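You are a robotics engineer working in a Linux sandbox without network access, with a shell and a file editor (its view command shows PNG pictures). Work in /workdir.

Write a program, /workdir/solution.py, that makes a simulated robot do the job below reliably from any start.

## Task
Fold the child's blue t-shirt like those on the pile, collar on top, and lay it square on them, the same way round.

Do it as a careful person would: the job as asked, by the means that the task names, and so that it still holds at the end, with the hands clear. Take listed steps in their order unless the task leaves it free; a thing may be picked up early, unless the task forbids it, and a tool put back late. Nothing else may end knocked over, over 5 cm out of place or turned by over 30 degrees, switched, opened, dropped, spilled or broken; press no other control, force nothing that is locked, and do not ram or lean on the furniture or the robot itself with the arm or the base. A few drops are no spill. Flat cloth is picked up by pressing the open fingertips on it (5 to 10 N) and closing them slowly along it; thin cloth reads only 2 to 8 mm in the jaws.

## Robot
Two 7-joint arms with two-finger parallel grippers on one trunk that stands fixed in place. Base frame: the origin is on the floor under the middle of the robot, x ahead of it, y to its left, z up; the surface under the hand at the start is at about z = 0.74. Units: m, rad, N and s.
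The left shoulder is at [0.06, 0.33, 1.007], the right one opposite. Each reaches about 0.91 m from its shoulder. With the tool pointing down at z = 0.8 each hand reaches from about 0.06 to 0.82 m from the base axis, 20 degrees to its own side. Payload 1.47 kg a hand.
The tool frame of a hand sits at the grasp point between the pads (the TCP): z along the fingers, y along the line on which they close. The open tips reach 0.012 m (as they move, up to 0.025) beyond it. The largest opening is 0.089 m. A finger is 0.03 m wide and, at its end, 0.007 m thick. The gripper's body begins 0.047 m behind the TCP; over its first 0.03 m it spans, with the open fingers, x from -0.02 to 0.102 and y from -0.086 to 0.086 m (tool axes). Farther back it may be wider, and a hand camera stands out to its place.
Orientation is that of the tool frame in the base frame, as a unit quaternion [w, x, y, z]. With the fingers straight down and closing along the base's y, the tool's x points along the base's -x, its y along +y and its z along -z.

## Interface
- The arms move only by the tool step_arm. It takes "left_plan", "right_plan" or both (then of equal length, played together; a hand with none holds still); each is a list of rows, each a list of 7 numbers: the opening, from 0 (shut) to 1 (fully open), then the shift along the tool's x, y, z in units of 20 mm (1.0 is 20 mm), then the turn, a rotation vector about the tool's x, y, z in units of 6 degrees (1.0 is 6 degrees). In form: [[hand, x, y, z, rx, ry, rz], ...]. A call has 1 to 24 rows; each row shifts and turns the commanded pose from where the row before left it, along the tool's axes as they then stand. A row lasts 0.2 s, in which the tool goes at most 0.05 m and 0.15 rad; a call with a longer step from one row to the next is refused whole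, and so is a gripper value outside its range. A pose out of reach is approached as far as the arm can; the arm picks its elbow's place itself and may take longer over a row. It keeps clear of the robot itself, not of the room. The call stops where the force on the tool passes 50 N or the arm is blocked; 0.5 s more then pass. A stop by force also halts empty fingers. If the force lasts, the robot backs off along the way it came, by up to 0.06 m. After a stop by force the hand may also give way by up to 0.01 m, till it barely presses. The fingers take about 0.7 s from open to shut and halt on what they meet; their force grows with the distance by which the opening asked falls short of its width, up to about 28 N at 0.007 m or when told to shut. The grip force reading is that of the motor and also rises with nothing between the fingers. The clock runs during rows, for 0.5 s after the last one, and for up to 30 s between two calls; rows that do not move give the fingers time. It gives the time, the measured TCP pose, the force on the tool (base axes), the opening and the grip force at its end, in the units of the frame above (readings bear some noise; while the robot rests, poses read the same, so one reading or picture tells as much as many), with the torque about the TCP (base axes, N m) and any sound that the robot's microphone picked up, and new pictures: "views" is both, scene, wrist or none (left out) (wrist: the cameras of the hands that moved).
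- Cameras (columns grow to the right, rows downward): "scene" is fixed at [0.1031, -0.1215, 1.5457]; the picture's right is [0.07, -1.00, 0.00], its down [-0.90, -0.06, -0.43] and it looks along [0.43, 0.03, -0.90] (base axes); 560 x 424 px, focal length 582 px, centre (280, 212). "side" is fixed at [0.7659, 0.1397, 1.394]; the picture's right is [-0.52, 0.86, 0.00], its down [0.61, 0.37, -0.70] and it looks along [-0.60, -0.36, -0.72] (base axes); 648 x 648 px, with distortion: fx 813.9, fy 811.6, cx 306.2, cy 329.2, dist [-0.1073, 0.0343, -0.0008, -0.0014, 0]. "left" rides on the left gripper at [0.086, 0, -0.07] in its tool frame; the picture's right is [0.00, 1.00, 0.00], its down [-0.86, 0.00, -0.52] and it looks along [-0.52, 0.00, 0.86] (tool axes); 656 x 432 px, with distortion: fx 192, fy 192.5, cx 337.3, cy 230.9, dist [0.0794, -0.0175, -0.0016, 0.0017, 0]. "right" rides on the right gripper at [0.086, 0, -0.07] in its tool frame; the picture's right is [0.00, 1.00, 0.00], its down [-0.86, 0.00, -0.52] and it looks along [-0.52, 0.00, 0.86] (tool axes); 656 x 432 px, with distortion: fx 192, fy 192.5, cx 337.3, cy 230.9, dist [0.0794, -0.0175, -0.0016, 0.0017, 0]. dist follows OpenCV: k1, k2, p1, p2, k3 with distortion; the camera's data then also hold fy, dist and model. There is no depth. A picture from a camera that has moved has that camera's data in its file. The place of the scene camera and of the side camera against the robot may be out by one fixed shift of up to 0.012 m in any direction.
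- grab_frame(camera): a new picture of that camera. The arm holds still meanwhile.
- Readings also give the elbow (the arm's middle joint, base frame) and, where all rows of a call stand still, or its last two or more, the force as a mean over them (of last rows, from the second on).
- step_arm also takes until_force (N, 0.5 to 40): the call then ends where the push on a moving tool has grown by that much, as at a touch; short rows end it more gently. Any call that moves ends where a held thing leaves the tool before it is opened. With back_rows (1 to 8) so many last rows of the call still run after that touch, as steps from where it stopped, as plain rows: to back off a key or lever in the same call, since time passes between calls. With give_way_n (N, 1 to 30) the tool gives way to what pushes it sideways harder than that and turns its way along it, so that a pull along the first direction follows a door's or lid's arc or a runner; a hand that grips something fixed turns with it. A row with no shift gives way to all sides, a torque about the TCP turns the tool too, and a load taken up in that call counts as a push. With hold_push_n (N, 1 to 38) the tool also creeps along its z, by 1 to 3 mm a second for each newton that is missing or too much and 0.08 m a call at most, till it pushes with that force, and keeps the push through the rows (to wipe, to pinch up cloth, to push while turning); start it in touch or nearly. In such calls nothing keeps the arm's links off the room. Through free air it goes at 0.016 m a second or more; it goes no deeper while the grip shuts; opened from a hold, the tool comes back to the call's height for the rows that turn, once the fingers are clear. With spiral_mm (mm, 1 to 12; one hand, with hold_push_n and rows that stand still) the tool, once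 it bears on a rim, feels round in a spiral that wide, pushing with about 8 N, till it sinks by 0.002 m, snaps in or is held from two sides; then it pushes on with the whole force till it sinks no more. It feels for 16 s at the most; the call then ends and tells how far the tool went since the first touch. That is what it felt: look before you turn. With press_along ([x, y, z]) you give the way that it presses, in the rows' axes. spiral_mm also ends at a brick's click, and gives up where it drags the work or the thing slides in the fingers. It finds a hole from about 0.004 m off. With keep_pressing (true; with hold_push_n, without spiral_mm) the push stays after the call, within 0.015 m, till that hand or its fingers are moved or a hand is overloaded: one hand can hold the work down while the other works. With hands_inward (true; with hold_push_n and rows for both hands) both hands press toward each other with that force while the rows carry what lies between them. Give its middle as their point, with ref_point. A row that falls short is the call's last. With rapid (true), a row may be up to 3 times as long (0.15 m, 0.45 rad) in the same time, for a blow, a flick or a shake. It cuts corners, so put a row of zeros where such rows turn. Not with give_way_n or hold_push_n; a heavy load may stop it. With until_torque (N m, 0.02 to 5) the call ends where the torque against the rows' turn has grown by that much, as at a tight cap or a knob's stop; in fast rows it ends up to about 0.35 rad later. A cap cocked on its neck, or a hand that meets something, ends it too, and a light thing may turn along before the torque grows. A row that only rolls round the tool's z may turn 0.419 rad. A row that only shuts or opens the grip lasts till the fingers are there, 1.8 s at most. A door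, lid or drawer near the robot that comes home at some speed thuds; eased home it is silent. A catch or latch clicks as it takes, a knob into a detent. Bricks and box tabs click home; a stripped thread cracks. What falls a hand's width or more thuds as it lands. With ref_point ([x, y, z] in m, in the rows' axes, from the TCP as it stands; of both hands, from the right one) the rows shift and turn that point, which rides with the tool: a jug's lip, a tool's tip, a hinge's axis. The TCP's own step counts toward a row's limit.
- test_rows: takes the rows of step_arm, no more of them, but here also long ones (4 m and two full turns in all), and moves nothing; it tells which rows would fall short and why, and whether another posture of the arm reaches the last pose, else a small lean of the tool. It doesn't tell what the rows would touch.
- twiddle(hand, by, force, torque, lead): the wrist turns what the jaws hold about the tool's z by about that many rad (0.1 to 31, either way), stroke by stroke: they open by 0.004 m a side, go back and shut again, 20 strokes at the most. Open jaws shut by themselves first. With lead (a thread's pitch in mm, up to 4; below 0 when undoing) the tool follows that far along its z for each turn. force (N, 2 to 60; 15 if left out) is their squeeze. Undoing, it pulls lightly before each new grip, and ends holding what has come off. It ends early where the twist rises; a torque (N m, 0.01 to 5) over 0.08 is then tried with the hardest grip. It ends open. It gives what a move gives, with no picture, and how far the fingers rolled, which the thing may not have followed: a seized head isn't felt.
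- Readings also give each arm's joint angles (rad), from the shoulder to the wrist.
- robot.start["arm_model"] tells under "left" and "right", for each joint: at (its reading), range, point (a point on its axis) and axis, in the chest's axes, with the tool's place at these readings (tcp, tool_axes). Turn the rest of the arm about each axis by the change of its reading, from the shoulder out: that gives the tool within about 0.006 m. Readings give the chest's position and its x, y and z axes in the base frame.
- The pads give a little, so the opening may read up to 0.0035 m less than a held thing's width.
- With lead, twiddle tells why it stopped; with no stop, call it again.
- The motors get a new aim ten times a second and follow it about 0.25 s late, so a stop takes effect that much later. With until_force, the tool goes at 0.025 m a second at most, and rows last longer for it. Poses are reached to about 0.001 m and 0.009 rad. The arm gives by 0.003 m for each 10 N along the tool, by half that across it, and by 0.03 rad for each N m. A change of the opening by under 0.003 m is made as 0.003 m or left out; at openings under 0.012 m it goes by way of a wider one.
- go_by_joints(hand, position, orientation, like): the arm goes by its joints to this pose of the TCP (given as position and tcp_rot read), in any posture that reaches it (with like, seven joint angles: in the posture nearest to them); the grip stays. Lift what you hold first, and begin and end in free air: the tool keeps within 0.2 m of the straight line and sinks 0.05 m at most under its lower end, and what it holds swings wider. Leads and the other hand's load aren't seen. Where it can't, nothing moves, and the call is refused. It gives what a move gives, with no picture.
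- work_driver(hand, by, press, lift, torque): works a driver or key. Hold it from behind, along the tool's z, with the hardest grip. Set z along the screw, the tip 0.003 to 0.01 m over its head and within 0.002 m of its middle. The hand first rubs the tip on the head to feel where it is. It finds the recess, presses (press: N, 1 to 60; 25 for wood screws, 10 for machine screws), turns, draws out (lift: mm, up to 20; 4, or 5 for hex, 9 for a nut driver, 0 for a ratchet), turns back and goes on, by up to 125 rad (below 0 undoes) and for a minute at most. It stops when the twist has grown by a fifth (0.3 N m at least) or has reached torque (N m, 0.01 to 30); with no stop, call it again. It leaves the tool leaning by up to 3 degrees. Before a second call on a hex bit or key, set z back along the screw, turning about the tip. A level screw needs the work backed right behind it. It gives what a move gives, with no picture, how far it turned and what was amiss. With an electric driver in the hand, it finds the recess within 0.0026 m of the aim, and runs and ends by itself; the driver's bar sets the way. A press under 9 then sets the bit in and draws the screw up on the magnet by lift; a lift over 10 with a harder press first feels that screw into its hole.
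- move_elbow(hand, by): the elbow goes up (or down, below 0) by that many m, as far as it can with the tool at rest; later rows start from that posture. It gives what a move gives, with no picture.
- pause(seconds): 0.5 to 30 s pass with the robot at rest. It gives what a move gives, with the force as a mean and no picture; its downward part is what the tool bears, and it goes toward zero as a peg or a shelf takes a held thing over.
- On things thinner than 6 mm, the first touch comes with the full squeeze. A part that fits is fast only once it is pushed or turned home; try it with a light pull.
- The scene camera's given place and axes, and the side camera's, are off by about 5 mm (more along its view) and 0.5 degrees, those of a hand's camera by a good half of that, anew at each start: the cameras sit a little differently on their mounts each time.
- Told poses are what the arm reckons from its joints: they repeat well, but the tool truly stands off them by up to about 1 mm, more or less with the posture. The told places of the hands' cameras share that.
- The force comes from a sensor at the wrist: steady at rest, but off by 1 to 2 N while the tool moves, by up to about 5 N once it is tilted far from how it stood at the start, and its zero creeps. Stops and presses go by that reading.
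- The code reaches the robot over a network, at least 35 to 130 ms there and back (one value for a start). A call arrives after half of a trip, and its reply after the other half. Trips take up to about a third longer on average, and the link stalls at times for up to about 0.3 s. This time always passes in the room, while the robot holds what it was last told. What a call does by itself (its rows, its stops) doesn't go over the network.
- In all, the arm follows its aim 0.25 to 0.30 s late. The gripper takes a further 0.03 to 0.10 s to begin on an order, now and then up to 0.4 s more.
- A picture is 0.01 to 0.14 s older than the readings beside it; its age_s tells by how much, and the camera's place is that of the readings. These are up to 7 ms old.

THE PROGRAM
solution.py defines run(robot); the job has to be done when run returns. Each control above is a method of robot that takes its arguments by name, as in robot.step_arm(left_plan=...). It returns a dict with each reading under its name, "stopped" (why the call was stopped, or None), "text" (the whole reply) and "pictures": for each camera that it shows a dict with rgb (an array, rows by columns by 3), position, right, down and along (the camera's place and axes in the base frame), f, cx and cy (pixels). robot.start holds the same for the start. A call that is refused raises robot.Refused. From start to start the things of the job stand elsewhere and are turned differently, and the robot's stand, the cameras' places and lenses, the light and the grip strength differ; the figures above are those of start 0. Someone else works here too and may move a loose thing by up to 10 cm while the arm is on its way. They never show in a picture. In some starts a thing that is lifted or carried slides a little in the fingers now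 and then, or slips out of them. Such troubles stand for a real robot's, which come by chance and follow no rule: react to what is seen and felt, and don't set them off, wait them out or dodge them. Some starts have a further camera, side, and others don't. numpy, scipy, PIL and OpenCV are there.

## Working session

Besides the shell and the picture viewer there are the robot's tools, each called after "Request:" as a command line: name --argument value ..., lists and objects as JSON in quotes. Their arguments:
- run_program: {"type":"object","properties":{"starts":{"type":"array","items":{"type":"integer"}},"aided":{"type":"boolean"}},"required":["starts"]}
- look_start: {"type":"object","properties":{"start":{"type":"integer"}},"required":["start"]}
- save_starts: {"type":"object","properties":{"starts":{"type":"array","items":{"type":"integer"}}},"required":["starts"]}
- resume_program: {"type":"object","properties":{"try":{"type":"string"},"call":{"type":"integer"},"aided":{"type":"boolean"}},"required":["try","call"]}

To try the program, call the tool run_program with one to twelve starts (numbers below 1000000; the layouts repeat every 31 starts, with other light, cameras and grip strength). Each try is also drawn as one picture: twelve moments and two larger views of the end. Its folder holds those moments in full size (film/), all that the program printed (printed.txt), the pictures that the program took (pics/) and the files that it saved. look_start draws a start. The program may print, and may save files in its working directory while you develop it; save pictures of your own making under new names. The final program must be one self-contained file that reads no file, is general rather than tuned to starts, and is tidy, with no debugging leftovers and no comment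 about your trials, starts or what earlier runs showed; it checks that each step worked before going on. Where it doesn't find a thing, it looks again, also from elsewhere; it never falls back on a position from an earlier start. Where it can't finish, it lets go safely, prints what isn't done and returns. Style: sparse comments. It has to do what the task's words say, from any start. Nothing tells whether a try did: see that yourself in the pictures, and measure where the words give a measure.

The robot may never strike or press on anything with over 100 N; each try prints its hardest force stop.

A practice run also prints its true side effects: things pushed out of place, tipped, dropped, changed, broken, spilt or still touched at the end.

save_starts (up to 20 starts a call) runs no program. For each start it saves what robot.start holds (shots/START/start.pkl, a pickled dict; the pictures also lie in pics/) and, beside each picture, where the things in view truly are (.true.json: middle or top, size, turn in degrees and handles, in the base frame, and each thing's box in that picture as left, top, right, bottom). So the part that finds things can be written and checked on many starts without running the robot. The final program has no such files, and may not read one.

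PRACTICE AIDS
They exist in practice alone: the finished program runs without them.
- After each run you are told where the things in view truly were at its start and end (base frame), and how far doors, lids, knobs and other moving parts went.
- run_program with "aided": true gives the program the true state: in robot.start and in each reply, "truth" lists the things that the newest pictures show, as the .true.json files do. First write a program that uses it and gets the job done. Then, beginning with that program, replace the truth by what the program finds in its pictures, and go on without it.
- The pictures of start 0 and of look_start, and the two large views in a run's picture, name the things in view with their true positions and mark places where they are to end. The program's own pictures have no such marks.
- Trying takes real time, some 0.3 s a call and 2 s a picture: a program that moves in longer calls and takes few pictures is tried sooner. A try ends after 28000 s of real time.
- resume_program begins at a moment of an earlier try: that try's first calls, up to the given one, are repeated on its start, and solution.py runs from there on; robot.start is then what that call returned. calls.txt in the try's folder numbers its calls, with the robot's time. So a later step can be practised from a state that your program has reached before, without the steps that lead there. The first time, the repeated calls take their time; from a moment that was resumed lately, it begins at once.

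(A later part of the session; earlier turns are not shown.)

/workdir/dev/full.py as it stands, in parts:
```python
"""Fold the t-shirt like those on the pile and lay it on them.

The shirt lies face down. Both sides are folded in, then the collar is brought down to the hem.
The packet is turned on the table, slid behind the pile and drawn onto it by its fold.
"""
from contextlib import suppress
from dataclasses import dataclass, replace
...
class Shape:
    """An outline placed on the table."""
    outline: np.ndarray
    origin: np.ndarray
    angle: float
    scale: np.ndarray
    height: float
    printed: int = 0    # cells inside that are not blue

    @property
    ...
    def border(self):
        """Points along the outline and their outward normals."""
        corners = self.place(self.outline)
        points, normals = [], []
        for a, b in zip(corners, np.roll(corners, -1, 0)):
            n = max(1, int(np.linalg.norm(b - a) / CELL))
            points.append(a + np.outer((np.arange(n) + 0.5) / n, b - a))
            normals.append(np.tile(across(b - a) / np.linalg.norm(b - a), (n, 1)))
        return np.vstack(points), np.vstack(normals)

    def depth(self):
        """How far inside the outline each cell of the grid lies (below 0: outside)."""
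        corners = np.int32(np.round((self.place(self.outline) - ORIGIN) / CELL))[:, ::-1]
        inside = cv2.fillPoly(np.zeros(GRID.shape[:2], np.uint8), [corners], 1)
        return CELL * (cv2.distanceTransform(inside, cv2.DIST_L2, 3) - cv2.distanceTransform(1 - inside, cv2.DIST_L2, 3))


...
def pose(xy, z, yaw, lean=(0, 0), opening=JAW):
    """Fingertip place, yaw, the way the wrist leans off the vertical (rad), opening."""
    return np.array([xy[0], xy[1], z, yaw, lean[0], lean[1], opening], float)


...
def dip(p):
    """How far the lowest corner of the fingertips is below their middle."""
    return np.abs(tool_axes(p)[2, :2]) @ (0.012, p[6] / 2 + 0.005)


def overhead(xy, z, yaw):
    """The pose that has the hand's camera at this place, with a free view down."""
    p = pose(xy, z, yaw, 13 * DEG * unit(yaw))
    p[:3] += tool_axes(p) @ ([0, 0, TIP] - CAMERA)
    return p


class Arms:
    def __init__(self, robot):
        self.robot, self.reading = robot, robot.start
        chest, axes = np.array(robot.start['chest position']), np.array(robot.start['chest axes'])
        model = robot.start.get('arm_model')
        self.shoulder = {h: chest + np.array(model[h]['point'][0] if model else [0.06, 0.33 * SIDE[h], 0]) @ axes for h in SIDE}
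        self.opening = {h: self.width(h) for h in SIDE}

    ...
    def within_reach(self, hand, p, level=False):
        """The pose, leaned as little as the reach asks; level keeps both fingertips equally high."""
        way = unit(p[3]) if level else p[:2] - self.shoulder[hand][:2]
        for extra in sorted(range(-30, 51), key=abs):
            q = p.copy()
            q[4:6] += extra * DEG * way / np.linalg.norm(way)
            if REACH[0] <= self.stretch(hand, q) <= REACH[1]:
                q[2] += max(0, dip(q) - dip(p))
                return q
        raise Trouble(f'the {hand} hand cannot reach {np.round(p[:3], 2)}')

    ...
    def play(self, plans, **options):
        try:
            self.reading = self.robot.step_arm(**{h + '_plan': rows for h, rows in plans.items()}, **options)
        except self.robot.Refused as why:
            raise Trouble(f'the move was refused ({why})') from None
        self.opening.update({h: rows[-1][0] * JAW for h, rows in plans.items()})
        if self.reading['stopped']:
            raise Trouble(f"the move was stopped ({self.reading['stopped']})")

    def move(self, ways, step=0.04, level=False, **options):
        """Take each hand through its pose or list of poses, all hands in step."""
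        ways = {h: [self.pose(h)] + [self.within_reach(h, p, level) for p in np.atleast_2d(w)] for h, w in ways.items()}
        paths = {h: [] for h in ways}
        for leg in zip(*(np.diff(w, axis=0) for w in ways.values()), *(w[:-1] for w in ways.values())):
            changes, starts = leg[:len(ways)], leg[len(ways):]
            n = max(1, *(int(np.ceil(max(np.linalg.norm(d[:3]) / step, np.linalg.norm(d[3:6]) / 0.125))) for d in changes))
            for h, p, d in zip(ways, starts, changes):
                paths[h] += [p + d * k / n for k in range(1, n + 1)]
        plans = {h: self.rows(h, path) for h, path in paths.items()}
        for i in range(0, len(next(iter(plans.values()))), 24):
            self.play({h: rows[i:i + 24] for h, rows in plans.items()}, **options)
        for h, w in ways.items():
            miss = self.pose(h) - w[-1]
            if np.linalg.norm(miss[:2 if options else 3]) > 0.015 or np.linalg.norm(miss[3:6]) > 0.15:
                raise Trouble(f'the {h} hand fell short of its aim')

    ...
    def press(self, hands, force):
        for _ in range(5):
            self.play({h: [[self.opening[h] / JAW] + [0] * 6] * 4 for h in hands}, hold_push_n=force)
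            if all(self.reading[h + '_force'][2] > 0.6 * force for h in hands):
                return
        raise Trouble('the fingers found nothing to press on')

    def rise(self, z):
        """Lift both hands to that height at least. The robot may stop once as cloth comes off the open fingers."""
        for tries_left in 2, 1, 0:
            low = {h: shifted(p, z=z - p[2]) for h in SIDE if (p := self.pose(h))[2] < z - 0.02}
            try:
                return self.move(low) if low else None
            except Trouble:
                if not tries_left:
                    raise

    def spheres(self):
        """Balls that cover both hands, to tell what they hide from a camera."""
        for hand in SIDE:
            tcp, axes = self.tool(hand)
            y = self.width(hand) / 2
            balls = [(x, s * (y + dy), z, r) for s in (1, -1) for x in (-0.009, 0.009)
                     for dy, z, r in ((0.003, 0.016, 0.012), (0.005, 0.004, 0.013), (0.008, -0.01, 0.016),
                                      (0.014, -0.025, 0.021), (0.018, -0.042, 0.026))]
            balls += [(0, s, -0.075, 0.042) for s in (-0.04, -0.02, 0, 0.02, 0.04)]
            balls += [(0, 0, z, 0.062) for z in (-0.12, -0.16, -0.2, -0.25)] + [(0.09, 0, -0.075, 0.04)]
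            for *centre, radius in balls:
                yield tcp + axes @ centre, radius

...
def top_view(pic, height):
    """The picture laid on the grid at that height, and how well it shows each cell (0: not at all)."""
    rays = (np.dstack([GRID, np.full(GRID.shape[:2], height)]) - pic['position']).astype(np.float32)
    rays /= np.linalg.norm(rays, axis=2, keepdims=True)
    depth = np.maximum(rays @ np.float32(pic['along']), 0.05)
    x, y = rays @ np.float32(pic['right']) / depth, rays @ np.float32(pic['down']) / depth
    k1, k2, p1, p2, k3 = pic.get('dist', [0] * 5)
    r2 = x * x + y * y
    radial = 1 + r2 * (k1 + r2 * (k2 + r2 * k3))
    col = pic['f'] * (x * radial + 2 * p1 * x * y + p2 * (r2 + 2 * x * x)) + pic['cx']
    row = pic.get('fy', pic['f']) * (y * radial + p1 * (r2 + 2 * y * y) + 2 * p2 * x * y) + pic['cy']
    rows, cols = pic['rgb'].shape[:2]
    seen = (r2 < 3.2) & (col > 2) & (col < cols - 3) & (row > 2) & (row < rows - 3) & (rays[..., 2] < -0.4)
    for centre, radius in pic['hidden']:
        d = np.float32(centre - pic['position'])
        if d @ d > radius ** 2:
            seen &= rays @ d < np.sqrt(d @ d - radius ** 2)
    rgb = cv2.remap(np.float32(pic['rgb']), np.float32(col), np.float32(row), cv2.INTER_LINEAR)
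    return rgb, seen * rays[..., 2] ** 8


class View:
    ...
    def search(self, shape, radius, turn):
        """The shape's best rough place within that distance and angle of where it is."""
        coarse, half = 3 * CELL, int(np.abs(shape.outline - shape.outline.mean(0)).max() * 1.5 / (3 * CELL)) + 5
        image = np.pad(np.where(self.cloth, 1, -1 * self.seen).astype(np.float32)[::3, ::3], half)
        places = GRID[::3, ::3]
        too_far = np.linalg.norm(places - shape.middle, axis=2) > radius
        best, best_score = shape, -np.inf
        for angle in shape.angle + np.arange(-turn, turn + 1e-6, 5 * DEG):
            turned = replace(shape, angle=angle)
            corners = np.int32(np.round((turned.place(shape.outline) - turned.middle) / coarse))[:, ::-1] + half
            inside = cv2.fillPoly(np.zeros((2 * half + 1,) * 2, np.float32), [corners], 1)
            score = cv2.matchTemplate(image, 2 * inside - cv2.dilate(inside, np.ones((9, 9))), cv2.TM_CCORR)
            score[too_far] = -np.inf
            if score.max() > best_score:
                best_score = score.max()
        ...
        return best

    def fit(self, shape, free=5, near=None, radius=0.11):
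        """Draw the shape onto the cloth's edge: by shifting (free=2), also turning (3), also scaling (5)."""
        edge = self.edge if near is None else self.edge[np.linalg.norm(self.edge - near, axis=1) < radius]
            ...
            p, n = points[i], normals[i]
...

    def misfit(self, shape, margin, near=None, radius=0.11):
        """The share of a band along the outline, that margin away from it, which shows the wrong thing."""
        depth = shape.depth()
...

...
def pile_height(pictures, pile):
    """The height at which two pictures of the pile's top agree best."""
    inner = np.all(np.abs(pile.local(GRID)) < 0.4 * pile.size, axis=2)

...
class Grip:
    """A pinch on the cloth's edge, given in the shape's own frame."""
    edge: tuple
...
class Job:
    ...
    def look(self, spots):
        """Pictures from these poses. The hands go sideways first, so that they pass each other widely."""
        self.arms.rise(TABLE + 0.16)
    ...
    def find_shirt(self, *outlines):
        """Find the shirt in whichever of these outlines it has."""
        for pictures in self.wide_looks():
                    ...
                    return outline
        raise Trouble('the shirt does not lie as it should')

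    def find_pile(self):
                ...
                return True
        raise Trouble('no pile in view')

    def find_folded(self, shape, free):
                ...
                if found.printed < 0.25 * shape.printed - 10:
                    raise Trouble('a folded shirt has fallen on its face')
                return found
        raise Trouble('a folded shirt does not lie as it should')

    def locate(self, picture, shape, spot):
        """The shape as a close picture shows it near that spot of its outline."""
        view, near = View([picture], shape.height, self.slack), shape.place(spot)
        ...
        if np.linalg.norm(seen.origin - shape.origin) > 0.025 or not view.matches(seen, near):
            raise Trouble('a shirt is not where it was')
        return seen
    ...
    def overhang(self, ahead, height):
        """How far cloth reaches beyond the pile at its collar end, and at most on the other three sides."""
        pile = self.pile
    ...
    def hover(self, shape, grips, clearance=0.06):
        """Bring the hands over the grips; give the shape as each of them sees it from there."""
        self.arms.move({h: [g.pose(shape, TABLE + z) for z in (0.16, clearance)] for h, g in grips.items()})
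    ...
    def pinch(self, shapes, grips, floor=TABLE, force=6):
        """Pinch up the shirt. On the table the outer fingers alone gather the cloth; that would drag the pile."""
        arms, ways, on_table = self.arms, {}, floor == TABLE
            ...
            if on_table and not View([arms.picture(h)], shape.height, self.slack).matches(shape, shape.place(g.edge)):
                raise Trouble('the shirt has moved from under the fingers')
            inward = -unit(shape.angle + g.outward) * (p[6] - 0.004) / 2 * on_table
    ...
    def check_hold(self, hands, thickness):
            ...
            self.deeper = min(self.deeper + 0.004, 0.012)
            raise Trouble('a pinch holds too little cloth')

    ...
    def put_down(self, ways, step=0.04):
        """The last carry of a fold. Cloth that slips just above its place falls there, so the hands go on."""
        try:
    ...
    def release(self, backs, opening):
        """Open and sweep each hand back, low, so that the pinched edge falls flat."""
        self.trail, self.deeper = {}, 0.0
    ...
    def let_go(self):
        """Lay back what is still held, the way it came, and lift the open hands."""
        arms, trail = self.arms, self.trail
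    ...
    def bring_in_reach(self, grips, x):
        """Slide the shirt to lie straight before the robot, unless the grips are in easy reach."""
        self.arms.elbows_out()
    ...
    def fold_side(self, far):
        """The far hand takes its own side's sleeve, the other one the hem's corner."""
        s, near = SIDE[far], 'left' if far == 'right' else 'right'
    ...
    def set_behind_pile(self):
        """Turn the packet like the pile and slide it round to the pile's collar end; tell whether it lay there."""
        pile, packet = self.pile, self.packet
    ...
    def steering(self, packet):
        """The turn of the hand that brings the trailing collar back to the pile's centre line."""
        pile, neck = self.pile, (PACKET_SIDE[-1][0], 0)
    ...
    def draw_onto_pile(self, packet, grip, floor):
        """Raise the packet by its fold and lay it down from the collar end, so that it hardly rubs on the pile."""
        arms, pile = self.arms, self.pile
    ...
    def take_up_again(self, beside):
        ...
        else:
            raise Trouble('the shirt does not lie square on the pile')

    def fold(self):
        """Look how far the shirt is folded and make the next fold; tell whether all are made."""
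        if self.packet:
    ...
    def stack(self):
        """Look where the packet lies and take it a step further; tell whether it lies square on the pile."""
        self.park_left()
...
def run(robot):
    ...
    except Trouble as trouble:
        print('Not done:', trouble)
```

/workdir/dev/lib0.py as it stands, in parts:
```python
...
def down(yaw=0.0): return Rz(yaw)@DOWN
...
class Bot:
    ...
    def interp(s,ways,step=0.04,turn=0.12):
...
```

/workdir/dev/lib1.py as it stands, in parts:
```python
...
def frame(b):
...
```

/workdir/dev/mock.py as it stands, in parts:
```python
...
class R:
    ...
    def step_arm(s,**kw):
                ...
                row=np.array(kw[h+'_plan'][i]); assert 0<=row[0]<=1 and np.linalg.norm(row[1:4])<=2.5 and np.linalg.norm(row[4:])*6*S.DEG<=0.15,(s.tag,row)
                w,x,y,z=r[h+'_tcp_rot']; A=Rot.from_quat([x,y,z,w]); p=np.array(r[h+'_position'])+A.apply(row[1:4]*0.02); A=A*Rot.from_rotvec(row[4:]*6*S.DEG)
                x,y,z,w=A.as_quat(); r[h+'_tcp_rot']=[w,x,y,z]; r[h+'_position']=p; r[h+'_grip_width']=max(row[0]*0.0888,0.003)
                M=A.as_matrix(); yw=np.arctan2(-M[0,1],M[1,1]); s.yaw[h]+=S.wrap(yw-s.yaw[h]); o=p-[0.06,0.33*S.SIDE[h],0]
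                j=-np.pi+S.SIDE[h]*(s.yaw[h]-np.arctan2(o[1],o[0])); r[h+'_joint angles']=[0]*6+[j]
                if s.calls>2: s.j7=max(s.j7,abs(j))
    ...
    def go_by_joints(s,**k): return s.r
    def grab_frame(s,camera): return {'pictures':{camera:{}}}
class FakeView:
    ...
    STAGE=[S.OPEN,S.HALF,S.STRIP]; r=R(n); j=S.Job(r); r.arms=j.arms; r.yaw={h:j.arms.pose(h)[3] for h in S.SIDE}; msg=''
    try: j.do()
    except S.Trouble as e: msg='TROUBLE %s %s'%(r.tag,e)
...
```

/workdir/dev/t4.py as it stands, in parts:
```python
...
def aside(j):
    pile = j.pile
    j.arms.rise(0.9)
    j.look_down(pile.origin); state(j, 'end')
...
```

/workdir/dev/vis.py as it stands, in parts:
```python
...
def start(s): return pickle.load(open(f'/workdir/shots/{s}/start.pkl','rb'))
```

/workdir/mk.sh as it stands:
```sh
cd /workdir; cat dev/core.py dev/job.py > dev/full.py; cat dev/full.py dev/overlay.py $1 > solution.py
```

```bash
cd /workdir; cp dev/core.py dev/core_v6.py; cp dev/job.py dev/job_v6.py
cat > dev/core.py <<'E'
"""Fold the t-shirt like those on the pile and lay it on them.

The shirt lies face down. Both sides are folded in, then the collar is brought down to the hem.
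The packet is turned on the table, slid behind the pile and drawn onto it by its fold.
Everything is found with the hands' cameras, by fitting the outline that the shirt should have by then.
"""
from contextlib import suppress
from dataclasses import dataclass, replace

import cv2
import numpy as np
from scipy.spatial import cKDTree
from scipy.spatial.transform import Rotation

DEG = np.pi / 180
SIDE = {'left': 1, 'right': -1}
TABLE = 0.74
CLEAR = TABLE + 0.16                    # the fingertips pass over everything at this height
JAW = 0.0888                            # largest opening
TIP = 0.025                             # shut fingertips beyond the TCP
ONE_LAYER, TWO_LAYERS = 0.0008, 0.0017  # least openings of shut jaws with cloth in them
CAMERA = np.array([0.086, 0, -0.07])
WRIST, WRIST_OFFSET = 0.272, 0.076
REACH = (0.175, 0.622)                  # shoulder to wrist, with the elbow neither shut nor straight
DOWN = np.diag([-1.0, 1.0, -1.0])

# Halves of the shirt's outlines: u towards the collar, v from the centre line.
NECKLINE = [(0.432, 0.066), (0.44, 0.053), (0.429, 0.028), (0.426, 0)]
OPEN_SIDE = [(0, 0), (0, 0.165), (0.261, 0.167), (0.246, 0.205), (0.335, 0.263), (0.391, 0.165)] + NECKLINE
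FOLDED_SIDE = [(0, 0), (0, 0.093), (0.421, 0.093)] + NECKLINE
PACKET_SIDE = [(-0.11, 0), (-0.11, 0.088), (0.088, 0.09), (0.11, 0.05), (0.101, 0.028), (0.098, 0)]

CELL = 0.002
ORIGIN = np.array([0.13, -0.80])
GRID = np.stack(np.meshgrid(np.arange(450), np.arange(720), indexing='ij'), -1) * CELL + ORIGIN


class Trouble(Exception):
    pass


# ---------------------------------------------------------------- shapes

def unit(angle):
    return np.array([np.cos(angle), np.sin(angle)])


def across(v):
    return np.array([-v[1], v[0]])


def wrap(angle):
    return (angle + np.pi) % (2 * np.pi) - np.pi


def pattern(left, right):
    return np.vstack([np.array(left, float), np.array(right, float)[-2:0:-1] * [1, -1]])


OPEN = pattern(OPEN_SIDE, OPEN_SIDE)
HALF = pattern(OPEN_SIDE, FOLDED_SIDE)
STRIP = pattern(FOLDED_SIDE, FOLDED_SIDE)
PACKET = pattern(PACKET_SIDE, PACKET_SIDE)


@dataclass
class Shape:
    """An outline placed on the table."""
    outline: np.ndarray
    origin: np.ndarray
    angle: float
    scale: np.ndarray
    height: float
    printed: int = 0  # cells inside it that are not blue

    @property
    def u(self):
        return unit(self.angle)

    @property
    def v(self):
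        return across(self.u)

    @property
    def size(self):
        return np.ptp(self.outline, axis=0) * self.scale

    @property
    def middle(self):
        return self.place((self.outline.min(0) + self.outline.max(0)) / 2)

    def place(self, points):
        return self.origin + (np.asarray(points) * self.scale) @ np.array([self.u, self.v])

    def local(self, points):
        return (points - self.origin) @ np.array([self.u, self.v]).T

    def border(self):
        """Points along the outline and their outward normals."""
        corners = self.place(self.outline)
        points, normals = [], []
        for a, b in zip(corners, np.roll(corners, -1, 0)):
            n = max(1, int(np.linalg.norm(b - a) / CELL))
            points.append(a + np.outer((np.arange(n) + 0.5) / n, b - a))
            normals.append(np.tile(across(b - a) / np.linalg.norm(b - a), (n, 1)))
        return np.vstack(points), np.vstack(normals)

    def depth(self):
        """How far inside the outline each cell of the grid lies (below 0: outside)."""
        corners = np.int32(np.round((self.place(self.outline) - ORIGIN) / CELL))[:, ::-1]
        mask = cv2.fillPoly(np.zeros(GRID.shape[:2], np.uint8), [corners], 1)
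        return CELL * (cv2.distanceTransform(mask, cv2.DIST_L2, 3) - cv2.distanceTransform(1 - mask, cv2.DIST_L2, 3))

    def gap(self, other):
        return cKDTree(self.border()[0]).query(other.border()[0])[0].min()


# ---------------------------------------------------------------- arms

def pose(xy, z, yaw, lean=(0, 0), opening=JAW):
    """Fingertip place, yaw, the way the wrist leans off the vertical (rad), opening."""
    return np.array([xy[0], xy[1], z, yaw, lean[0], lean[1], opening], float)


def shifted(p, xy=(0, 0), z=0.0, opening=None):
    return pose(p[:2] + xy, p[2] + z, p[3], p[4:6], p[6] if opening is None else opening)


def tool_axes(p):
    return (Rotation.from_rotvec([-p[5], p[4], 0]) * Rotation.from_rotvec([0, 0, p[3]])).as_matrix() @ DOWN


def dip(p):
    """How far the lowest corner of the fingertips is below their middle."""
    return np.abs(tool_axes(p)[2, :2]) @ (0.012, p[6] / 2 + 0.005)


def overhead(xy, z, yaw):
    """The pose that has the hand's camera at this place, with a free view down."""
    p = pose(xy, z, yaw, 13 * DEG * unit(yaw))
    p[:3] += tool_axes(p) @ ([0, 0, TIP] - CAMERA)
    return p


class Arms:
    def __init__(self, robot):
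        self.robot, self.reading = robot, robot.start
        chest, axes = np.array(robot.start['chest position']), np.array(robot.start['chest axes'])
        self.shoulder = {h: chest + np.array(robot.start['arm_model'][h]['point'][0]) @ axes for h in SIDE}
        self.opening = {h: self.width(h) for h in SIDE}

    def width(self, hand):
        return self.reading[hand + '_grip_width']

    def tool(self, hand):
        w, x, y, z = self.reading[hand + '_tcp_rot']
        return np.array(self.reading[hand + '_position']), Rotation.from_quat([x, y, z, w]).as_matrix()

    def pose(self, hand):
        tcp, axes = self.tool(hand)
        tip = tcp + TIP * axes[:, 2]
        lean = -axes[:2, 2] / np.sinc(np.arccos(np.clip(-axes[2, 2], -1, 1)) / np.pi)
        upright = Rotation.from_rotvec([lean[1], -lean[0], 0]).as_matrix() @ axes @ DOWN
        out = tip - self.shoulder[hand]
        # The last joint tells which full turn the wrist is in.
        rough = SIDE[hand] * (self.reading[hand + '_joint angles'][6] + np.pi) + np.arctan2(out[1], out[0])
        yaw = rough + wrap(np.arctan2(upright[1, 0], upright[0, 0]) - rough)
        return pose(tip, tip[2], yaw, lean, self.opening[hand])

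    def stretch(self, hand, p):
        axis = tool_axes(p)[:, 2]
        d = p[:3] - WRIST * axis - self.shoulder[hand]
        return np.hypot(d @ axis, np.linalg.norm(np.cross(d, axis)) - WRIST_OFFSET)

    def within_reach(self, hand, p, level=False):
        """The pose, leaned as little as the reach asks; level keeps both fingertips equally high."""
        way = unit(p[3]) if level else p[:2] - self.shoulder[hand][:2]
        for extra in sorted(range(-30, 51), key=abs):
            q = p.copy()
            q[4:6] += extra * DEG * way / np.linalg.norm(way)
            if REACH[0] <= self.stretch(hand, q) <= REACH[1]:
                q[2] += max(0, dip(q) - dip(p))
                return q
        raise Trouble(f'the {hand} hand cannot reach {np.round(p[:3], 2)}')

    def rows(self, hand, path):
        tcp, axes = self.tool(hand)
        rows = []
        for p in path:
            new_axes = tool_axes(p)
            new_tcp = p[:3] - TIP * new_axes[:, 2]
            turn = Rotation.from_matrix(axes.T @ new_axes).as_rotvec()
            rows.append(np.r_[np.clip(p[6] / JAW, 0, 1), axes.T @ (new_tcp - tcp) / 0.02, turn / (6 * DEG)].tolist())
            tcp, axes = new_tcp, new_axes
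        return rows

    def play(self, plans, **options):
        try:
            self.reading = self.robot.step_arm(**{h + '_plan': rows for h, rows in plans.items()}, **options)
        except self.robot.Refused as why:
            raise Trouble(f'the move was refused ({why})') from None
        self.opening.update({h: rows[-1][0] * JAW for h, rows in plans.items()})
        if self.reading['stopped']:
            raise Trouble(f"the move was stopped ({self.reading['stopped']})")

    def move(self, ways, step=0.04, level=False, **options):
        """Take each hand through its pose or list of poses, all hands in step."""
        ways = {h: [self.pose(h)] + [self.within_reach(h, p, level) for p in np.atleast_2d(way)]
                for h, way in ways.items()}
        legs = {h: np.diff(way, axis=0) for h, way in ways.items()}
        lengths = [np.maximum(np.linalg.norm(d[:, :3], axis=1) / step, np.linalg.norm(d[:, 3:6], axis=1) / 0.125)
                   for d in legs.values()]
        counts = np.maximum(np.ceil(np.max(lengths, axis=0)), 1).astype(int)
        plans = {h: self.rows(h, [p + d * (k + 1) / n for p, d, n in zip(way, legs[h], counts) for k in range(n)])
                 for h, way in ways.items()}
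        for i in range(0, counts.sum(), 24):
            self.play({h: rows[i:i + 24] for h, rows in plans.items()}, **options)
        for h, way in ways.items():
            miss = self.pose(h) - way[-1]
            if np.linalg.norm(miss[:2 if options else 3]) > 0.015 or np.linalg.norm(miss[3:6]) > 0.15:
                raise Trouble(f'the {h} hand fell short of its aim')

    def elbows_out(self):
        for hand in SIDE:
            like = np.array(self.reading[hand + '_joint angles'])
            if abs(like[2] - 0.45) > 0.3:
                like[[0, 2]] = like[0] + like[2] - 0.45, 0.45
                with suppress(self.robot.Refused):
                    self.reading = self.robot.go_by_joints(
                        hand=hand, position=list(self.reading[hand + '_position']),
                        orientation=list(self.reading[hand + '_tcp_rot']), like=like.tolist())

    def press(self, hands, force):
        for _ in range(5):
            self.play({h: [[self.opening[h] / JAW] + [0] * 6] * 4 for h in hands}, hold_push_n=force)
            if all(self.reading[h + '_force'][2] > 0.6 * force for h in hands):
                return
        raise Trouble('the fingers found nothing to press on')

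    def rise(self):
        """Lift both hands clear. The robot may stop on the way, as cloth comes off the open fingers."""
        for tries_left in 2, 1, 0:
            low = {h: shifted(p, z=CLEAR - p[2]) for h in SIDE if (p := self.pose(h))[2] < CLEAR - 0.02}
            try:
                return self.move(low) if low else None
            except Trouble:
                if not tries_left:
                    raise

    def spheres(self):
        """Balls that cover both hands, to tell what they hide from a camera."""
        for hand in SIDE:
            tcp, axes = self.tool(hand)
            y = self.width(hand) / 2
            balls = [(x, s * (y + dy), z, r) for s in (1, -1) for x in (-0.009, 0.009)
                     for dy, z, r in ((0.003, 0.016, 0.012), (0.005, 0.004, 0.013), (0.008, -0.01, 0.016),
                                      (0.014, -0.025, 0.021), (0.018, -0.042, 0.026))]
            balls += [(0, s, -0.075, 0.042) for s in (-0.04, -0.02, 0, 0.02, 0.04)]
            balls += [(0, 0, z, 0.062) for z in (-0.12, -0.16, -0.2, -0.25)] + [(0.09, 0, -0.075, 0.04)]
            for *centre, radius in balls:
                yield tcp + axes @ centre, radius

    def picture(self, hand):
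        return dict(self.robot.grab_frame(camera=hand)['pictures'][hand], hidden=list(self.spheres()))


# ---------------------------------------------------------------- seeing

def top_view(pic, height):
    """The picture laid on the grid at that height, and how well it shows each cell (0: not at all)."""
    rays = (np.dstack([GRID, np.full(GRID.shape[:2], height)]) - pic['position']).astype(np.float32)
    rays /= np.linalg.norm(rays, axis=2, keepdims=True)
    depth = np.maximum(rays @ np.float32(pic['along']), 0.05)
    x, y = rays @ np.float32(pic['right']) / depth, rays @ np.float32(pic['down']) / depth
    k1, k2, p1, p2, k3 = pic.get('dist', [0] * 5)
    r2 = x * x + y * y
    radial = 1 + r2 * (k1 + r2 * (k2 + r2 * k3))
    col = pic['f'] * (x * radial + 2 * p1 * x * y + p2 * (r2 + 2 * x * x)) + pic['cx']
    row = pic.get('fy', pic['f']) * (y * radial + p1 * (r2 + 2 * y * y) + 2 * p2 * x * y) + pic['cy']
    rows, cols = pic['rgb'].shape[:2]
    seen = (r2 < 3.2) & (col > 2) & (col < cols - 3) & (row > 2) & (row < rows - 3) & (rays[..., 2] < -0.4)
    for centre, radius in pic['hidden']:
        d = np.float32(centre - pic['position'])
        if d @ d > radius ** 2:
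            seen &= rays @ d < np.sqrt(d @ d - radius ** 2)
    rgb = cv2.remap(np.float32(pic['rgb']), np.float32(col), np.float32(row), cv2.INTER_LINEAR)
    return rgb, seen * rays[..., 2] ** 8


class View:
    """Where the pictures show blue cloth, taken to lie at one height. The slack widens what a match allows."""

    def __init__(self, pictures, height, slack=0.0):
        self.slack, total, weight = slack, 0, 0
        for pic in pictures:
            rgb, w = top_view(pic, height)
            rgb = cv2.GaussianBlur(rgb, (0, 0), 0.7)
            blue = (rgb[..., 2] - rgb[..., 0]) / (rgb[..., 2] + rgb[..., 0] + 20)
            cloth = blue[(blue > 0.13) & (w > 0)]
            total = total + w * (blue - (np.median(cloth) - 0.14 if cloth.size > 200 else 0.13))
            weight = weight + w
        self.seen = weight > 0
        blobs = cv2.morphologyEx(np.uint8(total > 0), cv2.MORPH_OPEN, np.ones((3, 3)))
        contours = [c for c in cv2.findContours(blobs, cv2.RETR_EXTERNAL, cv2.CHAIN_APPROX_NONE)[0] if len(c) > 40]
        filled = cv2.drawContours(np.zeros_like(blobs), contours, -1, 1, -1)
        self.cloth = filled > 0
        self.printed = self.cloth & (total < 0)
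        rim = cv2.morphologyEx(filled, cv2.MORPH_GRADIENT, cv2.getStructuringElement(cv2.MORPH_CROSS, (3, 3)))
        self.edge = GRID[(rim & cv2.erode(np.uint8(self.seen), np.ones((5, 5)))) > 0]

    def search(self, shape, radius, turn):
        """The shape's best rough place within that distance and angle of where it is."""
        coarse, places = 3 * CELL, GRID[::3, ::3]
        half = int(np.abs(shape.outline - shape.outline.mean(0)).max() * 1.5 / coarse) + 5
        image = np.pad(np.where(self.cloth, 1, -1 * self.seen).astype(np.float32)[::3, ::3], half)
        too_far = np.linalg.norm(places - shape.middle, axis=2) > radius
        best, best_score = shape, -np.inf
        for angle in shape.angle + np.arange(-turn, turn + 1e-6, 5 * DEG):
            turned = replace(shape, angle=angle)
            corners = np.int32(np.round((turned.place(shape.outline) - turned.middle) / coarse))[:, ::-1] + half
            inside = cv2.fillPoly(np.zeros((2 * half + 1,) * 2, np.float32), [corners], 1)
            score = cv2.matchTemplate(image, 2 * inside - cv2.dilate(inside, np.ones((9, 9))), cv2.TM_CCORR)
            score[too_far] = -np.inf
            if score.max() > best_score:
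                best_score = score.max()
                best = replace(turned, origin=turned.origin - turned.middle + places.reshape(-1, 2)[score.argmax()])
        return best

    def fit(self, shape, free=5, near=None, radius=0.11):
        """Draw the shape onto the cloth's edge: by shifting (free=2), also turning (3), also scaling (5)."""
        edge = self.edge if near is None else self.edge[np.linalg.norm(self.edge - near, axis=1) < radius]
        for spread in (0.015, 0.015, 0.01, 0.01, 0.006, 0.006, 0.004, 0.004, 0.004) if len(edge) else ():
            points, normals = shape.border()
            distance, i = cKDTree(points).query(edge)
            p, n = points[i], normals[i]
            arm = p - shape.origin
            slopes = np.c_[n, n[:, 1] * arm[:, 0] - n[:, 0] * arm[:, 1],
                           (n @ shape.u) * (arm @ shape.u), (n @ shape.v) * (arm @ shape.v)][:, :free]
            weighted = slopes.T * (distance < 3 * spread) / (1 + (distance / spread) ** 2)
            damping = np.diag([2, 2, 0.05, 0.05, 0.05][:free])
            d = np.zeros(5)
            d[:free] = np.linalg.solve(weighted @ slopes + damping, weighted @ np.sum((edge - p) * n, axis=1))
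            shape = replace(shape, origin=shape.origin + d[:2], angle=shape.angle + d[2],
                            scale=shape.scale * (1 + d[3:]))
        return shape

    def misfit(self, shape, margin, near=None, radius=0.11):
        """The share of a band along the outline, that margin away from it, which shows the wrong thing."""
        depth = shape.depth()
        band = self.seen & (np.abs(depth) > margin) & (np.abs(depth) < margin + 0.012)
        if near is not None:
            band &= np.linalg.norm(GRID - near, axis=2) < radius
        if band.sum() < (150 if near is not None else 6 * len(shape.border()[0])):
            return 1.0
        return np.mean(self.cloth[band] != (depth[band] > 0))

    def matches(self, shape, near=None):
        # A close picture is slanted, so that the edges of a thick thing show out of place.
        slant = 0 if near is None else 0.5 * (shape.height - TABLE)
        return self.misfit(shape, 0.01 + slant + self.slack, near) < 0.05

    def find(self, shape, radius, turn, free=5):
        found = self.fit(self.search(shape, radius, turn), free)
        return found if self.matches(found) and np.abs(found.scale - 1).max() < 0.2 else None


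def pile_height(pictures, pile):
    """The height at which two pictures of the pile's top agree best."""
    inner = np.all(np.abs(pile.local(GRID)) < 0.4 * pile.size, axis=2)

    def agreement(height):
        (a, seen_a), (b, seen_b) = (top_view(p, height) for p in pictures)
        both = inner & (seen_a * seen_b > 0)
        return np.corrcoef(a[both, 0], b[both, 0])[0, 1] if both.sum() > 100 else -1

    rough = max(TABLE + np.arange(0.01, 0.11, 0.012), key=agreement)
    return max(rough + np.arange(-0.006, 0.007, 0.003), key=agreement)
E
cat > dev/job.py <<'E'


# ---------------------------------------------------------------- the job

@dataclass
class Grip:
    """A pinch on the cloth's edge, given in the shape's own frame."""
    edge: tuple
    outward: float
    yaw: float
    bite: float
    lean: float
    splay: float = 0.0

    def pose(self, shape, z):
        out = unit(shape.angle + self.outward)
        opening = self.bite + 0.01
        return pose(shape.place(self.edge) + out * (opening / 2 - self.bite), z, shape.angle + self.yaw,
                    out * self.lean + shape.v * self.splay, opening)


class Job:
    def __init__(self, robot):
        self.arms = Arms(robot)
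        self.shirt = Shape(OPEN, np.array([0.28, 0.0]), 0.0, np.ones(2), TABLE + 0.002)  # where the search begins
        self.pile = self.packet = None
        self.lifted = False
        self.deeper = 0.0  # added to the bite after a pinch that held too little
        self.slack = 0.0   # added to what a match allows, after each trouble in a row
        self.trail = {}    # the poses that the held cloth has been taken through

    # looking

    def look(self, spots):
        """Pictures from these poses. The hands go sideways first, so that they pass each other widely."""
        self.arms.rise()
        now = {h: self.arms.pose(h) for h in spots}
        self.arms.move({h: [now[h] + (p - now[h]) * [0.1, 0.7, 0.4, 0.4, 0.4, 0.4, 1], p] for h, p in spots.items()})
        return [self.arms.picture(hand) for hand in spots]

    def look_down(self, xy):
        return self.look({'right': overhead(xy, TABLE + 0.32, -np.pi)})[0]

    def wide_looks(self):
        for x, y in (0, 0), (0.06, 0.1), (-0.06, -0.12):
            y += np.clip(self.shirt.middle[1], -0.05, 0.05)
            yield self.look({h: overhead((0.53 + x, y + 0.19 * s), TABLE + 0.44, np.pi * s) for h, s in SIDE.items()})

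    def find_shirt(self, *outlines):
        """Find the shirt in whichever of these outlines it has."""
        for pictures in self.wide_looks():
            view = View(pictures, self.shirt.height, self.slack)
            for outline in outlines:
                found = view.find(replace(self.shirt, outline=outline), 0.35, 35 * DEG, 5)
                if found:
                    # The two cameras disagree by a few percent; only a larger difference is the shirt's own.
                    resized = outline is OPEN and np.abs(found.scale - 1).max() > 0.05
                    self.shirt = found if resized else replace(found, scale=self.shirt.scale)
                    self.shirt.origin = found.origin + found.middle - self.shirt.middle
                    return outline
        raise Trouble('the shirt does not lie as it should')

    def find_pile(self):
        anywhere = Shape(PACKET, GRID.mean((0, 1)), 0.0, np.ones(2), TABLE + 0.03)
        for pictures in self.wide_looks():
            rough = View(pictures, anywhere.height).search(anywhere, np.inf, 90 * DEG)
            *pair, above = (self.look_down(rough.middle + (0, y)) for y in (0.06, -0.06, 0))
            rough.height = pile_height(pair, rough) - 0.006
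            view = View([above], rough.height, self.slack)
            rough = view.search(rough, 0.15, 90 * DEG)
            fits = [view.fit(replace(rough, angle=wrap(rough.angle + k * np.pi / 2))) for k in range(4)]
            self.pile = min(fits, key=lambda fit: view.misfit(fit, 0))
            if view.matches(self.pile):
                return True
        raise Trouble('no pile in view')

    def find_folded(self, shape, free):
        for offset in (0, 0), (-0.04, 0.08), (-0.08, -0.05):
            view = View([self.look_down(shape.middle + offset)], shape.height, self.slack)
            found = view.find(shape, 0.15, 25 * DEG, free)
            if found:
                found.printed = np.sum(view.printed & (found.depth() > 0.02))
                if found.printed < 0.25 * shape.printed - 10:
                    raise Trouble('a folded shirt has fallen on its face')
                return found
        raise Trouble('a folded shirt does not lie as it should')

    def locate(self, picture, shape, spot):
        """The shape as a close picture shows it near that spot of its outline."""
        view, near = View([picture], shape.height, self.slack), shape.place(spot)
        seen = view.fit(shape, 2, near)
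        if np.linalg.norm(seen.origin - shape.origin) > 0.025 or not view.matches(seen, near):
            raise Trouble('a shirt is not where it was')
        return seen

    def check_in_place(self, hands, shape):
        view = View([self.arms.picture(h) for h in hands], shape.height)
        if view.misfit(shape, 0.02 + self.slack, shape.middle, 0.3) > 0.09:
            raise Trouble('a shirt is not where it was')

    def overhang(self, ahead, height):
        """How far cloth reaches beyond the pile at its collar end, and at most on the other three sides."""
        pile = self.pile
        u, v = pile.local(GRID[View([self.look_down(pile.place((ahead, 0)))], height).cloth]).T
        near = (u > -0.2) & (u < 0.45) & (np.abs(v) < 0.2)
        if not near.any():
            raise Trouble('no pile in view')
        half = pile.size / 2
        return u[near].max() - half[0], max(-u[near].min() - half[0], np.abs(v[near]).max() - half[1])

    # handling

    def park_left(self):
        self.arms.rise()
        now = self.arms.pose('left')
        if now[1] < 0.28:
            self.arms.move({'left': [shifted(now, (0.05, 0.2), 0.1), pose((0.42, 0.3), CLEAR + 0.1, np.pi)]})

    def hover(self, shape, grips, clearance=0.06):
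        """Bring the hands over the grips; give the shape as each of them sees it from there."""
        self.arms.move({h: [g.pose(shape, CLEAR), g.pose(shape, TABLE + clearance)] for h, g in grips.items()})
        return {h: self.locate(self.arms.picture(h), shape, g.edge) for h, g in grips.items()}

    def pinch(self, shapes, grips, floor=TABLE, force=6):
        """Pinch up the shirt. On the table the outer fingers alone gather the cloth; that would drag the pile."""
        arms, ways, on_table = self.arms, {}, floor == TABLE
        arms.move({h: g.pose(shapes[h], floor + 0.011) for h, g in grips.items()}, step=0.03)
        arms.press(grips, force)
        for h, g in grips.items():
            shape, p = shapes[h], arms.pose(h)
            if on_table and not View([arms.picture(h)], shape.height, self.slack).matches(shape, shape.place(g.edge)):
                raise Trouble('the shirt has moved from under the fingers')
            inward = -unit(shape.angle + g.outward) * (p[6] - 0.004) / 2 * on_table
            ways[h] = [shifted(p, inward * k, opening=p[6] * (1 - k)) for k in np.minimum(np.arange(1, 10) / 8, 1)]
        arms.move(ways, hold_push_n=force)
        self.check_hold(grips, TWO_LAYERS)
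        self.trail = {h: [shifted(arms.pose(h), z=0.004)] for h in grips}

    def check_hold(self, hands, thickness):
        if min(self.arms.width(h) for h in hands) < thickness:
            self.deeper = min(self.deeper + 0.004, 0.012)
            raise Trouble('a pinch holds too little cloth')

    def carry(self, ways, step=0.04, thickness=ONE_LAYER):
        for hand, way in ways.items():
            self.trail[hand] += way
        self.arms.move(ways, step)
        self.check_hold(ways, thickness)

    def put_down(self, ways, step=0.04):
        """The last carry of a fold. Cloth that slips just above its place falls there, so the hands go on."""
        try:
            self.carry(ways, step)
        except Trouble:
            ends = {h: way[-1] for h, way in ways.items()}
            slipped = min(self.arms.width(h) for h in ways) < ONE_LAYER
            if not slipped or any(np.linalg.norm((self.arms.pose(h) - p)[:3]) > 0.12 for h, p in ends.items()):
                raise
            self.arms.move(ends)

    def release(self, backs, opening):
        """Open and sweep each hand back, low, so that the pinched edge falls flat."""
        self.trail, self.deeper = {}, 0.0
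        sweep = (0.1, 0, 0.5), (0.3, 0, 1), (0.65, 0, 1), (1, 0.003, 1), (1.25, 0.02, 1), (1.25, 0.06, 1)
        self.arms.move({h: [shifted(self.arms.pose(h), back * k, z, opening * o) for k, z, o in sweep]
                        for h, back in backs.items()})

    def let_go(self):
        """Lay back what is still held, the way it came, and lift the open hands."""
        arms, trail = self.arms, self.trail
        self.trail = {}
        holding = [h for h in trail if arms.width(h) > ONE_LAYER]
        with suppress(Trouble):
            if holding:
                reached = np.linalg.norm((trail[holding[0]] - arms.pose(holding[0]))[:, :3], axis=1).argmin()
                arms.move({h: [shifted(p, z=0 if h in holding else 0.03) for p in way[reached::-1]]
                           for h, way in trail.items()})
        with suppress(Trouble):
            arms.move({h: [shifted(arms.pose(h), opening=max(arms.opening[h], 0.04))] * 3 for h in SIDE})
        with suppress(Trouble):
            arms.rise()

    def slide(self, shape, spots, route):
        """Press each hand on its spot (u, yaw) of the centre line and take the shape along (origin, angle) places."""
        arms = self.arms

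        def on(hand, placed, z):
            u, yaw = spots[hand]
            return pose(placed.place((u, 0)), z, placed.angle + yaw)

        arms.move({h: [shifted(on(h, shape, CLEAR), (0, 0.06 * SIDE[h]), 0.04), on(h, shape, CLEAR)] for h in spots},
                  level=True)
        if not self.lifted:
            self.check_in_place(spots, shape)
        arms.move({h: on(h, shape, shape.height - 0.004) for h in spots}, level=True)
        arms.press(spots, 7)
        shapes = [replace(shape, origin=origin, angle=angle) for origin, angle in route]
        arms.move({h: [on(h, placed, arms.pose(h)[2]) for placed in shapes] for h in spots},
                  step=0.025, level=True, hold_push_n=7)
        return shapes[-1]

    def bring_in_reach(self, grips, x):
        """Slide the shirt to lie straight before the robot, unless the grips are in easy reach."""
        self.arms.elbows_out()
        for _ in range(3):
            if all(self.arms.stretch(h, g.pose(self.shirt, TABLE)) < REACH[1] for h, g in grips.items()):
                break
            goal = replace(self.shirt, origin=np.array([x, 0.0]), angle=0.0)
            while goal.gap(self.pile) < 0.05:
                goal.origin += (0, 0.005)
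            far = 'left' if self.shirt.middle[1] > 0 else 'right'
            spots = {h: (0.32 if h == far else 0.08, 1.5 * np.pi * s) for h, s in SIDE.items()}
            self.shirt = self.slide(self.shirt, spots, [(goal.origin, goal.angle)])
            self.find_shirt(self.shirt.outline)
            self.arms.elbows_out()

    # folding

    def fold_side(self, far):
        """The far hand takes its own side's sleeve, the other one the hem's corner."""
        s, near = SIDE[far], 'left' if far == 'right' else 'right'
        slant = {near: 0, far: 10 * DEG}
        edges = {near: (0.018, 0.165 * s), far: (0.343, 0.254 * s)}
        bites = {near: 0.026 + self.deeper, far: 0.029 + self.deeper}
        grips = {h: Grip(edges[h], s * (np.pi / 2 - slant[h]), np.pi * SIDE[h] - s * slant[h], bites[h], 6 * DEG)
                 for h in SIDE}
        self.bring_in_reach(grips, self.shirt.origin[0])
        shapes, ways = self.hover(self.shirt, grips), {}
        self.pinch(shapes, grips)
        # The less cloth the jaws have gathered, the less of it falls beyond them.
        insets = {near: 5 * np.clip(0.0037 - self.arms.width(near), 0, 0.001), far: -0.003}
        for h, shape in shapes.items():
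            p, out = self.arms.pose(h), s * shape.v
            radius = s * shape.local(p[:2])[1] - self.pile.size[1] / 2 + insets[h]
            ways[h] = [pose(p[:2] + out * (radius * (np.cos(k * np.pi) - 1) + 0.018 * k),
                            p[2] + 0.002 + 0.8 * radius * np.sin(k * np.pi) + 0.008 * k,
                            p[3] + 2 * s * slant[h] * k, p[4:6] * (1 - k), 0) for k in np.arange(1, 13) / 12]
        self.carry({h: way[:2] for h, way in ways.items()})
        self.put_down({h: way[2:] for h, way in ways.items()})
        self.release({h: -(bites[h] + 0.011) * s * self.shirt.v for h in SIDE}, 0.021)

    def fold_across(self):
        """Take both shoulders down to the hem. The wrists lean back on the way, so that the sleeves stay in."""
        arms, bite = self.arms, 0.04 + self.deeper
        grips = {h: Grip((0.427, 0.07 * s), 0, 1.5 * np.pi * s, bite, 7 * DEG, 3 * DEG * s) for h, s in SIDE.items()}
        self.bring_in_reach(grips, 0.225)
        shirt = self.shirt
        arms.move({h: shifted(g.pose(shirt, CLEAR), (-0.08, 0.06 * SIDE[h]), 0.04) for h, g in grips.items()})
        shapes = self.hover(shirt, grips)
        agreed = np.mean([shape.origin for shape in shapes.values()], axis=0)
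        self.pinch(shapes, {h: replace(g, edge=g.edge + shapes[h].local(agreed)) for h, g in grips.items()})

        # Draw the strip straight, and far enough from the table's edge for the collar to come down on the table.
        draw = max(0.03, 0.30 - shirt.origin[0]) * shirt.u
        drawn = {h: shifted(arms.pose(h), draw, 0.015) for h in SIDE}
        self.carry({h: [shifted(arms.pose(h), z=0.015), p] for h, p in drawn.items()}, thickness=TWO_LAYERS)
        self.trail = {h: [p] for h, p in drawn.items()}
        shirt = replace(shirt, origin=shirt.origin + draw)
        crease = 0.406 - self.pile.size[0]

        def arch(shape, h, k):
            u, v = shape.local(drawn[h][:2])
            c, s = np.cos(k * np.pi), abs(np.sin(k * np.pi))
            lean = np.interp(k, (0, 0.35, 0.7, 1), (7, 25, 22, -10)) * DEG
            return pose(shape.origin + (crease + (u - crease) * c * abs(c) ** 0.7 + 0.028 * k) * shape.u + v * shape.v,
                        drawn[h][2] + 0.93 * (u - crease) * s ** 1.7 - 0.003 * k, shape.angle + grips[h].yaw,
                        shape.v * grips[h].splay + shape.u * lean, 0)

        self.carry({h: [arch(shirt, h, k / 14) for k in range(1, 8)] for h in SIDE}, 0.045)
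        view = View([arms.picture(h) for h in SIDE], shirt.height + 0.004)
        hem = view.fit(shirt, 5, shirt.origin - 0.03 * shirt.u, 0.15)
        if view.matches(hem, hem.origin):
            along = np.mean([p[:2] for p in drawn.values()], axis=0) - hem.origin
            shirt = replace(shirt, origin=hem.origin, angle=np.arctan2(along[1], along[0]))
        self.put_down({h: [arch(shirt, h, k / 14) for k in range(8, 15)] for h in SIDE}, 0.045)
        self.packet = Shape(PACKET, shirt.place((0.08, 0)), shirt.angle + np.pi, self.pile.scale, TABLE + 0.015)
        self.release({h: -(bite + 0.007) * shirt.u for h in SIDE}, 0.027)

    def fold(self):
        """Look how far the shirt is folded and make the next fold; tell whether all are made."""
        if self.packet:
            return True
        outline = self.find_shirt(STRIP, HALF, OPEN)
        if outline is STRIP:
            self.fold_across()
        else:
            self.fold_side('right' if outline is OPEN else 'left')
        return False

    # stacking

    def set_behind_pile(self):
        """Turn the packet like the pile and slide it round to the pile's collar end; tell whether it lay there."""
        pile, packet = self.pile, self.packet
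        behind = (pile.size[0] + packet.size[0]) / 2 + 0.05
        u, v = pile.local(packet.middle)
        turn = (packet.angle - pile.angle + np.pi / 2) % (2 * np.pi) - np.pi / 2
        if abs(u - behind) < 0.025 and abs(v) < 0.018 and abs(turn) < 6 * DEG:
            return True

        # The lower layers lag behind the fingers: go a little too far and come back, which evens them out.
        lag, side = np.clip(turn, -4 * DEG, 4 * DEG), np.clip(v, -0.02, 0.02)
        route = [(np.clip(u, 0.17, behind), 0.27, -1.4 * lag), (behind + 0.005, 0.19, -1.4 * lag)] if v > 0.2 else []
        route += [(behind, -0.4 * side, -1.4 * lag), (behind, -0.1 * side, -0.4 * lag)]
        route = [(pile.origin + a * pile.u + b * pile.v, pile.angle + c) for a, b, c in route]
        self.packet = self.slide(replace(packet, angle=pile.angle + turn), {'right': (-0.025, -np.pi)}, route)
        return False

    def fold_grip(self, inset=0.0):
        return Grip((PACKET[0, 0] + inset, 0), np.pi, -1.5 * np.pi, 0.036 + self.deeper, 10 * DEG)

    def steering(self, packet):
        """The turn of the hand that brings the trailing collar back to the pile's centre line."""
        pile, neck = self.pile, PACKET_SIDE[-1]
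        view = View([self.arms.picture('right')], packet.height)
        ahead = pile.local(self.arms.pose('right')[:2])[0] + 0.04
        trailing = replace(packet, origin=pile.origin + ahead * pile.u, angle=pile.angle)
        for radius in 0.11, 0.08, 0.075:
            near = trailing.place(neck) + 0.02 * pile.u
            trailing = view.fit(trailing, 3, near, radius)
        if view.misfit(trailing, 0.01, near) > 0.15:
            return 0.0
        astray = trailing.angle - pile.angle + pile.local(trailing.place(neck))[1] / 0.17
        return np.clip(-astray - 5 * DEG, -18 * DEG, 18 * DEG)

    def draw_onto_pile(self, packet, grip, floor):
        """Raise the packet by its fold and lay it down from the collar end, so that it hardly rubs on the pile."""
        arms, pile = self.arms, self.pile
        self.pinch({'right': packet}, {'right': grip}, floor, 9.5)
        u, v = packet.local(arms.pose('right')[:2])
        end = pile.origin + (u - 0.006) * pile.u + v * pile.v
        to_go, steer = pile.local(packet.middle)[0], 0.0

        def course(*points):
            return {'right': [pose(end + ahead * pile.u, pile.height + z, pile.angle + grip.yaw + turn,
                                   -lean * DEG * pile.u, 0) for ahead, z, lean, turn in points if ahead < to_go]}

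        self.lifted = True
        if floor == TABLE:
            self.carry(course((0.25, 0.043, 20, 0), (0.2, 0.073, 25, 0), (0.15, 0.088, 30, 0)), 0.025)
            steer = self.steering(packet)
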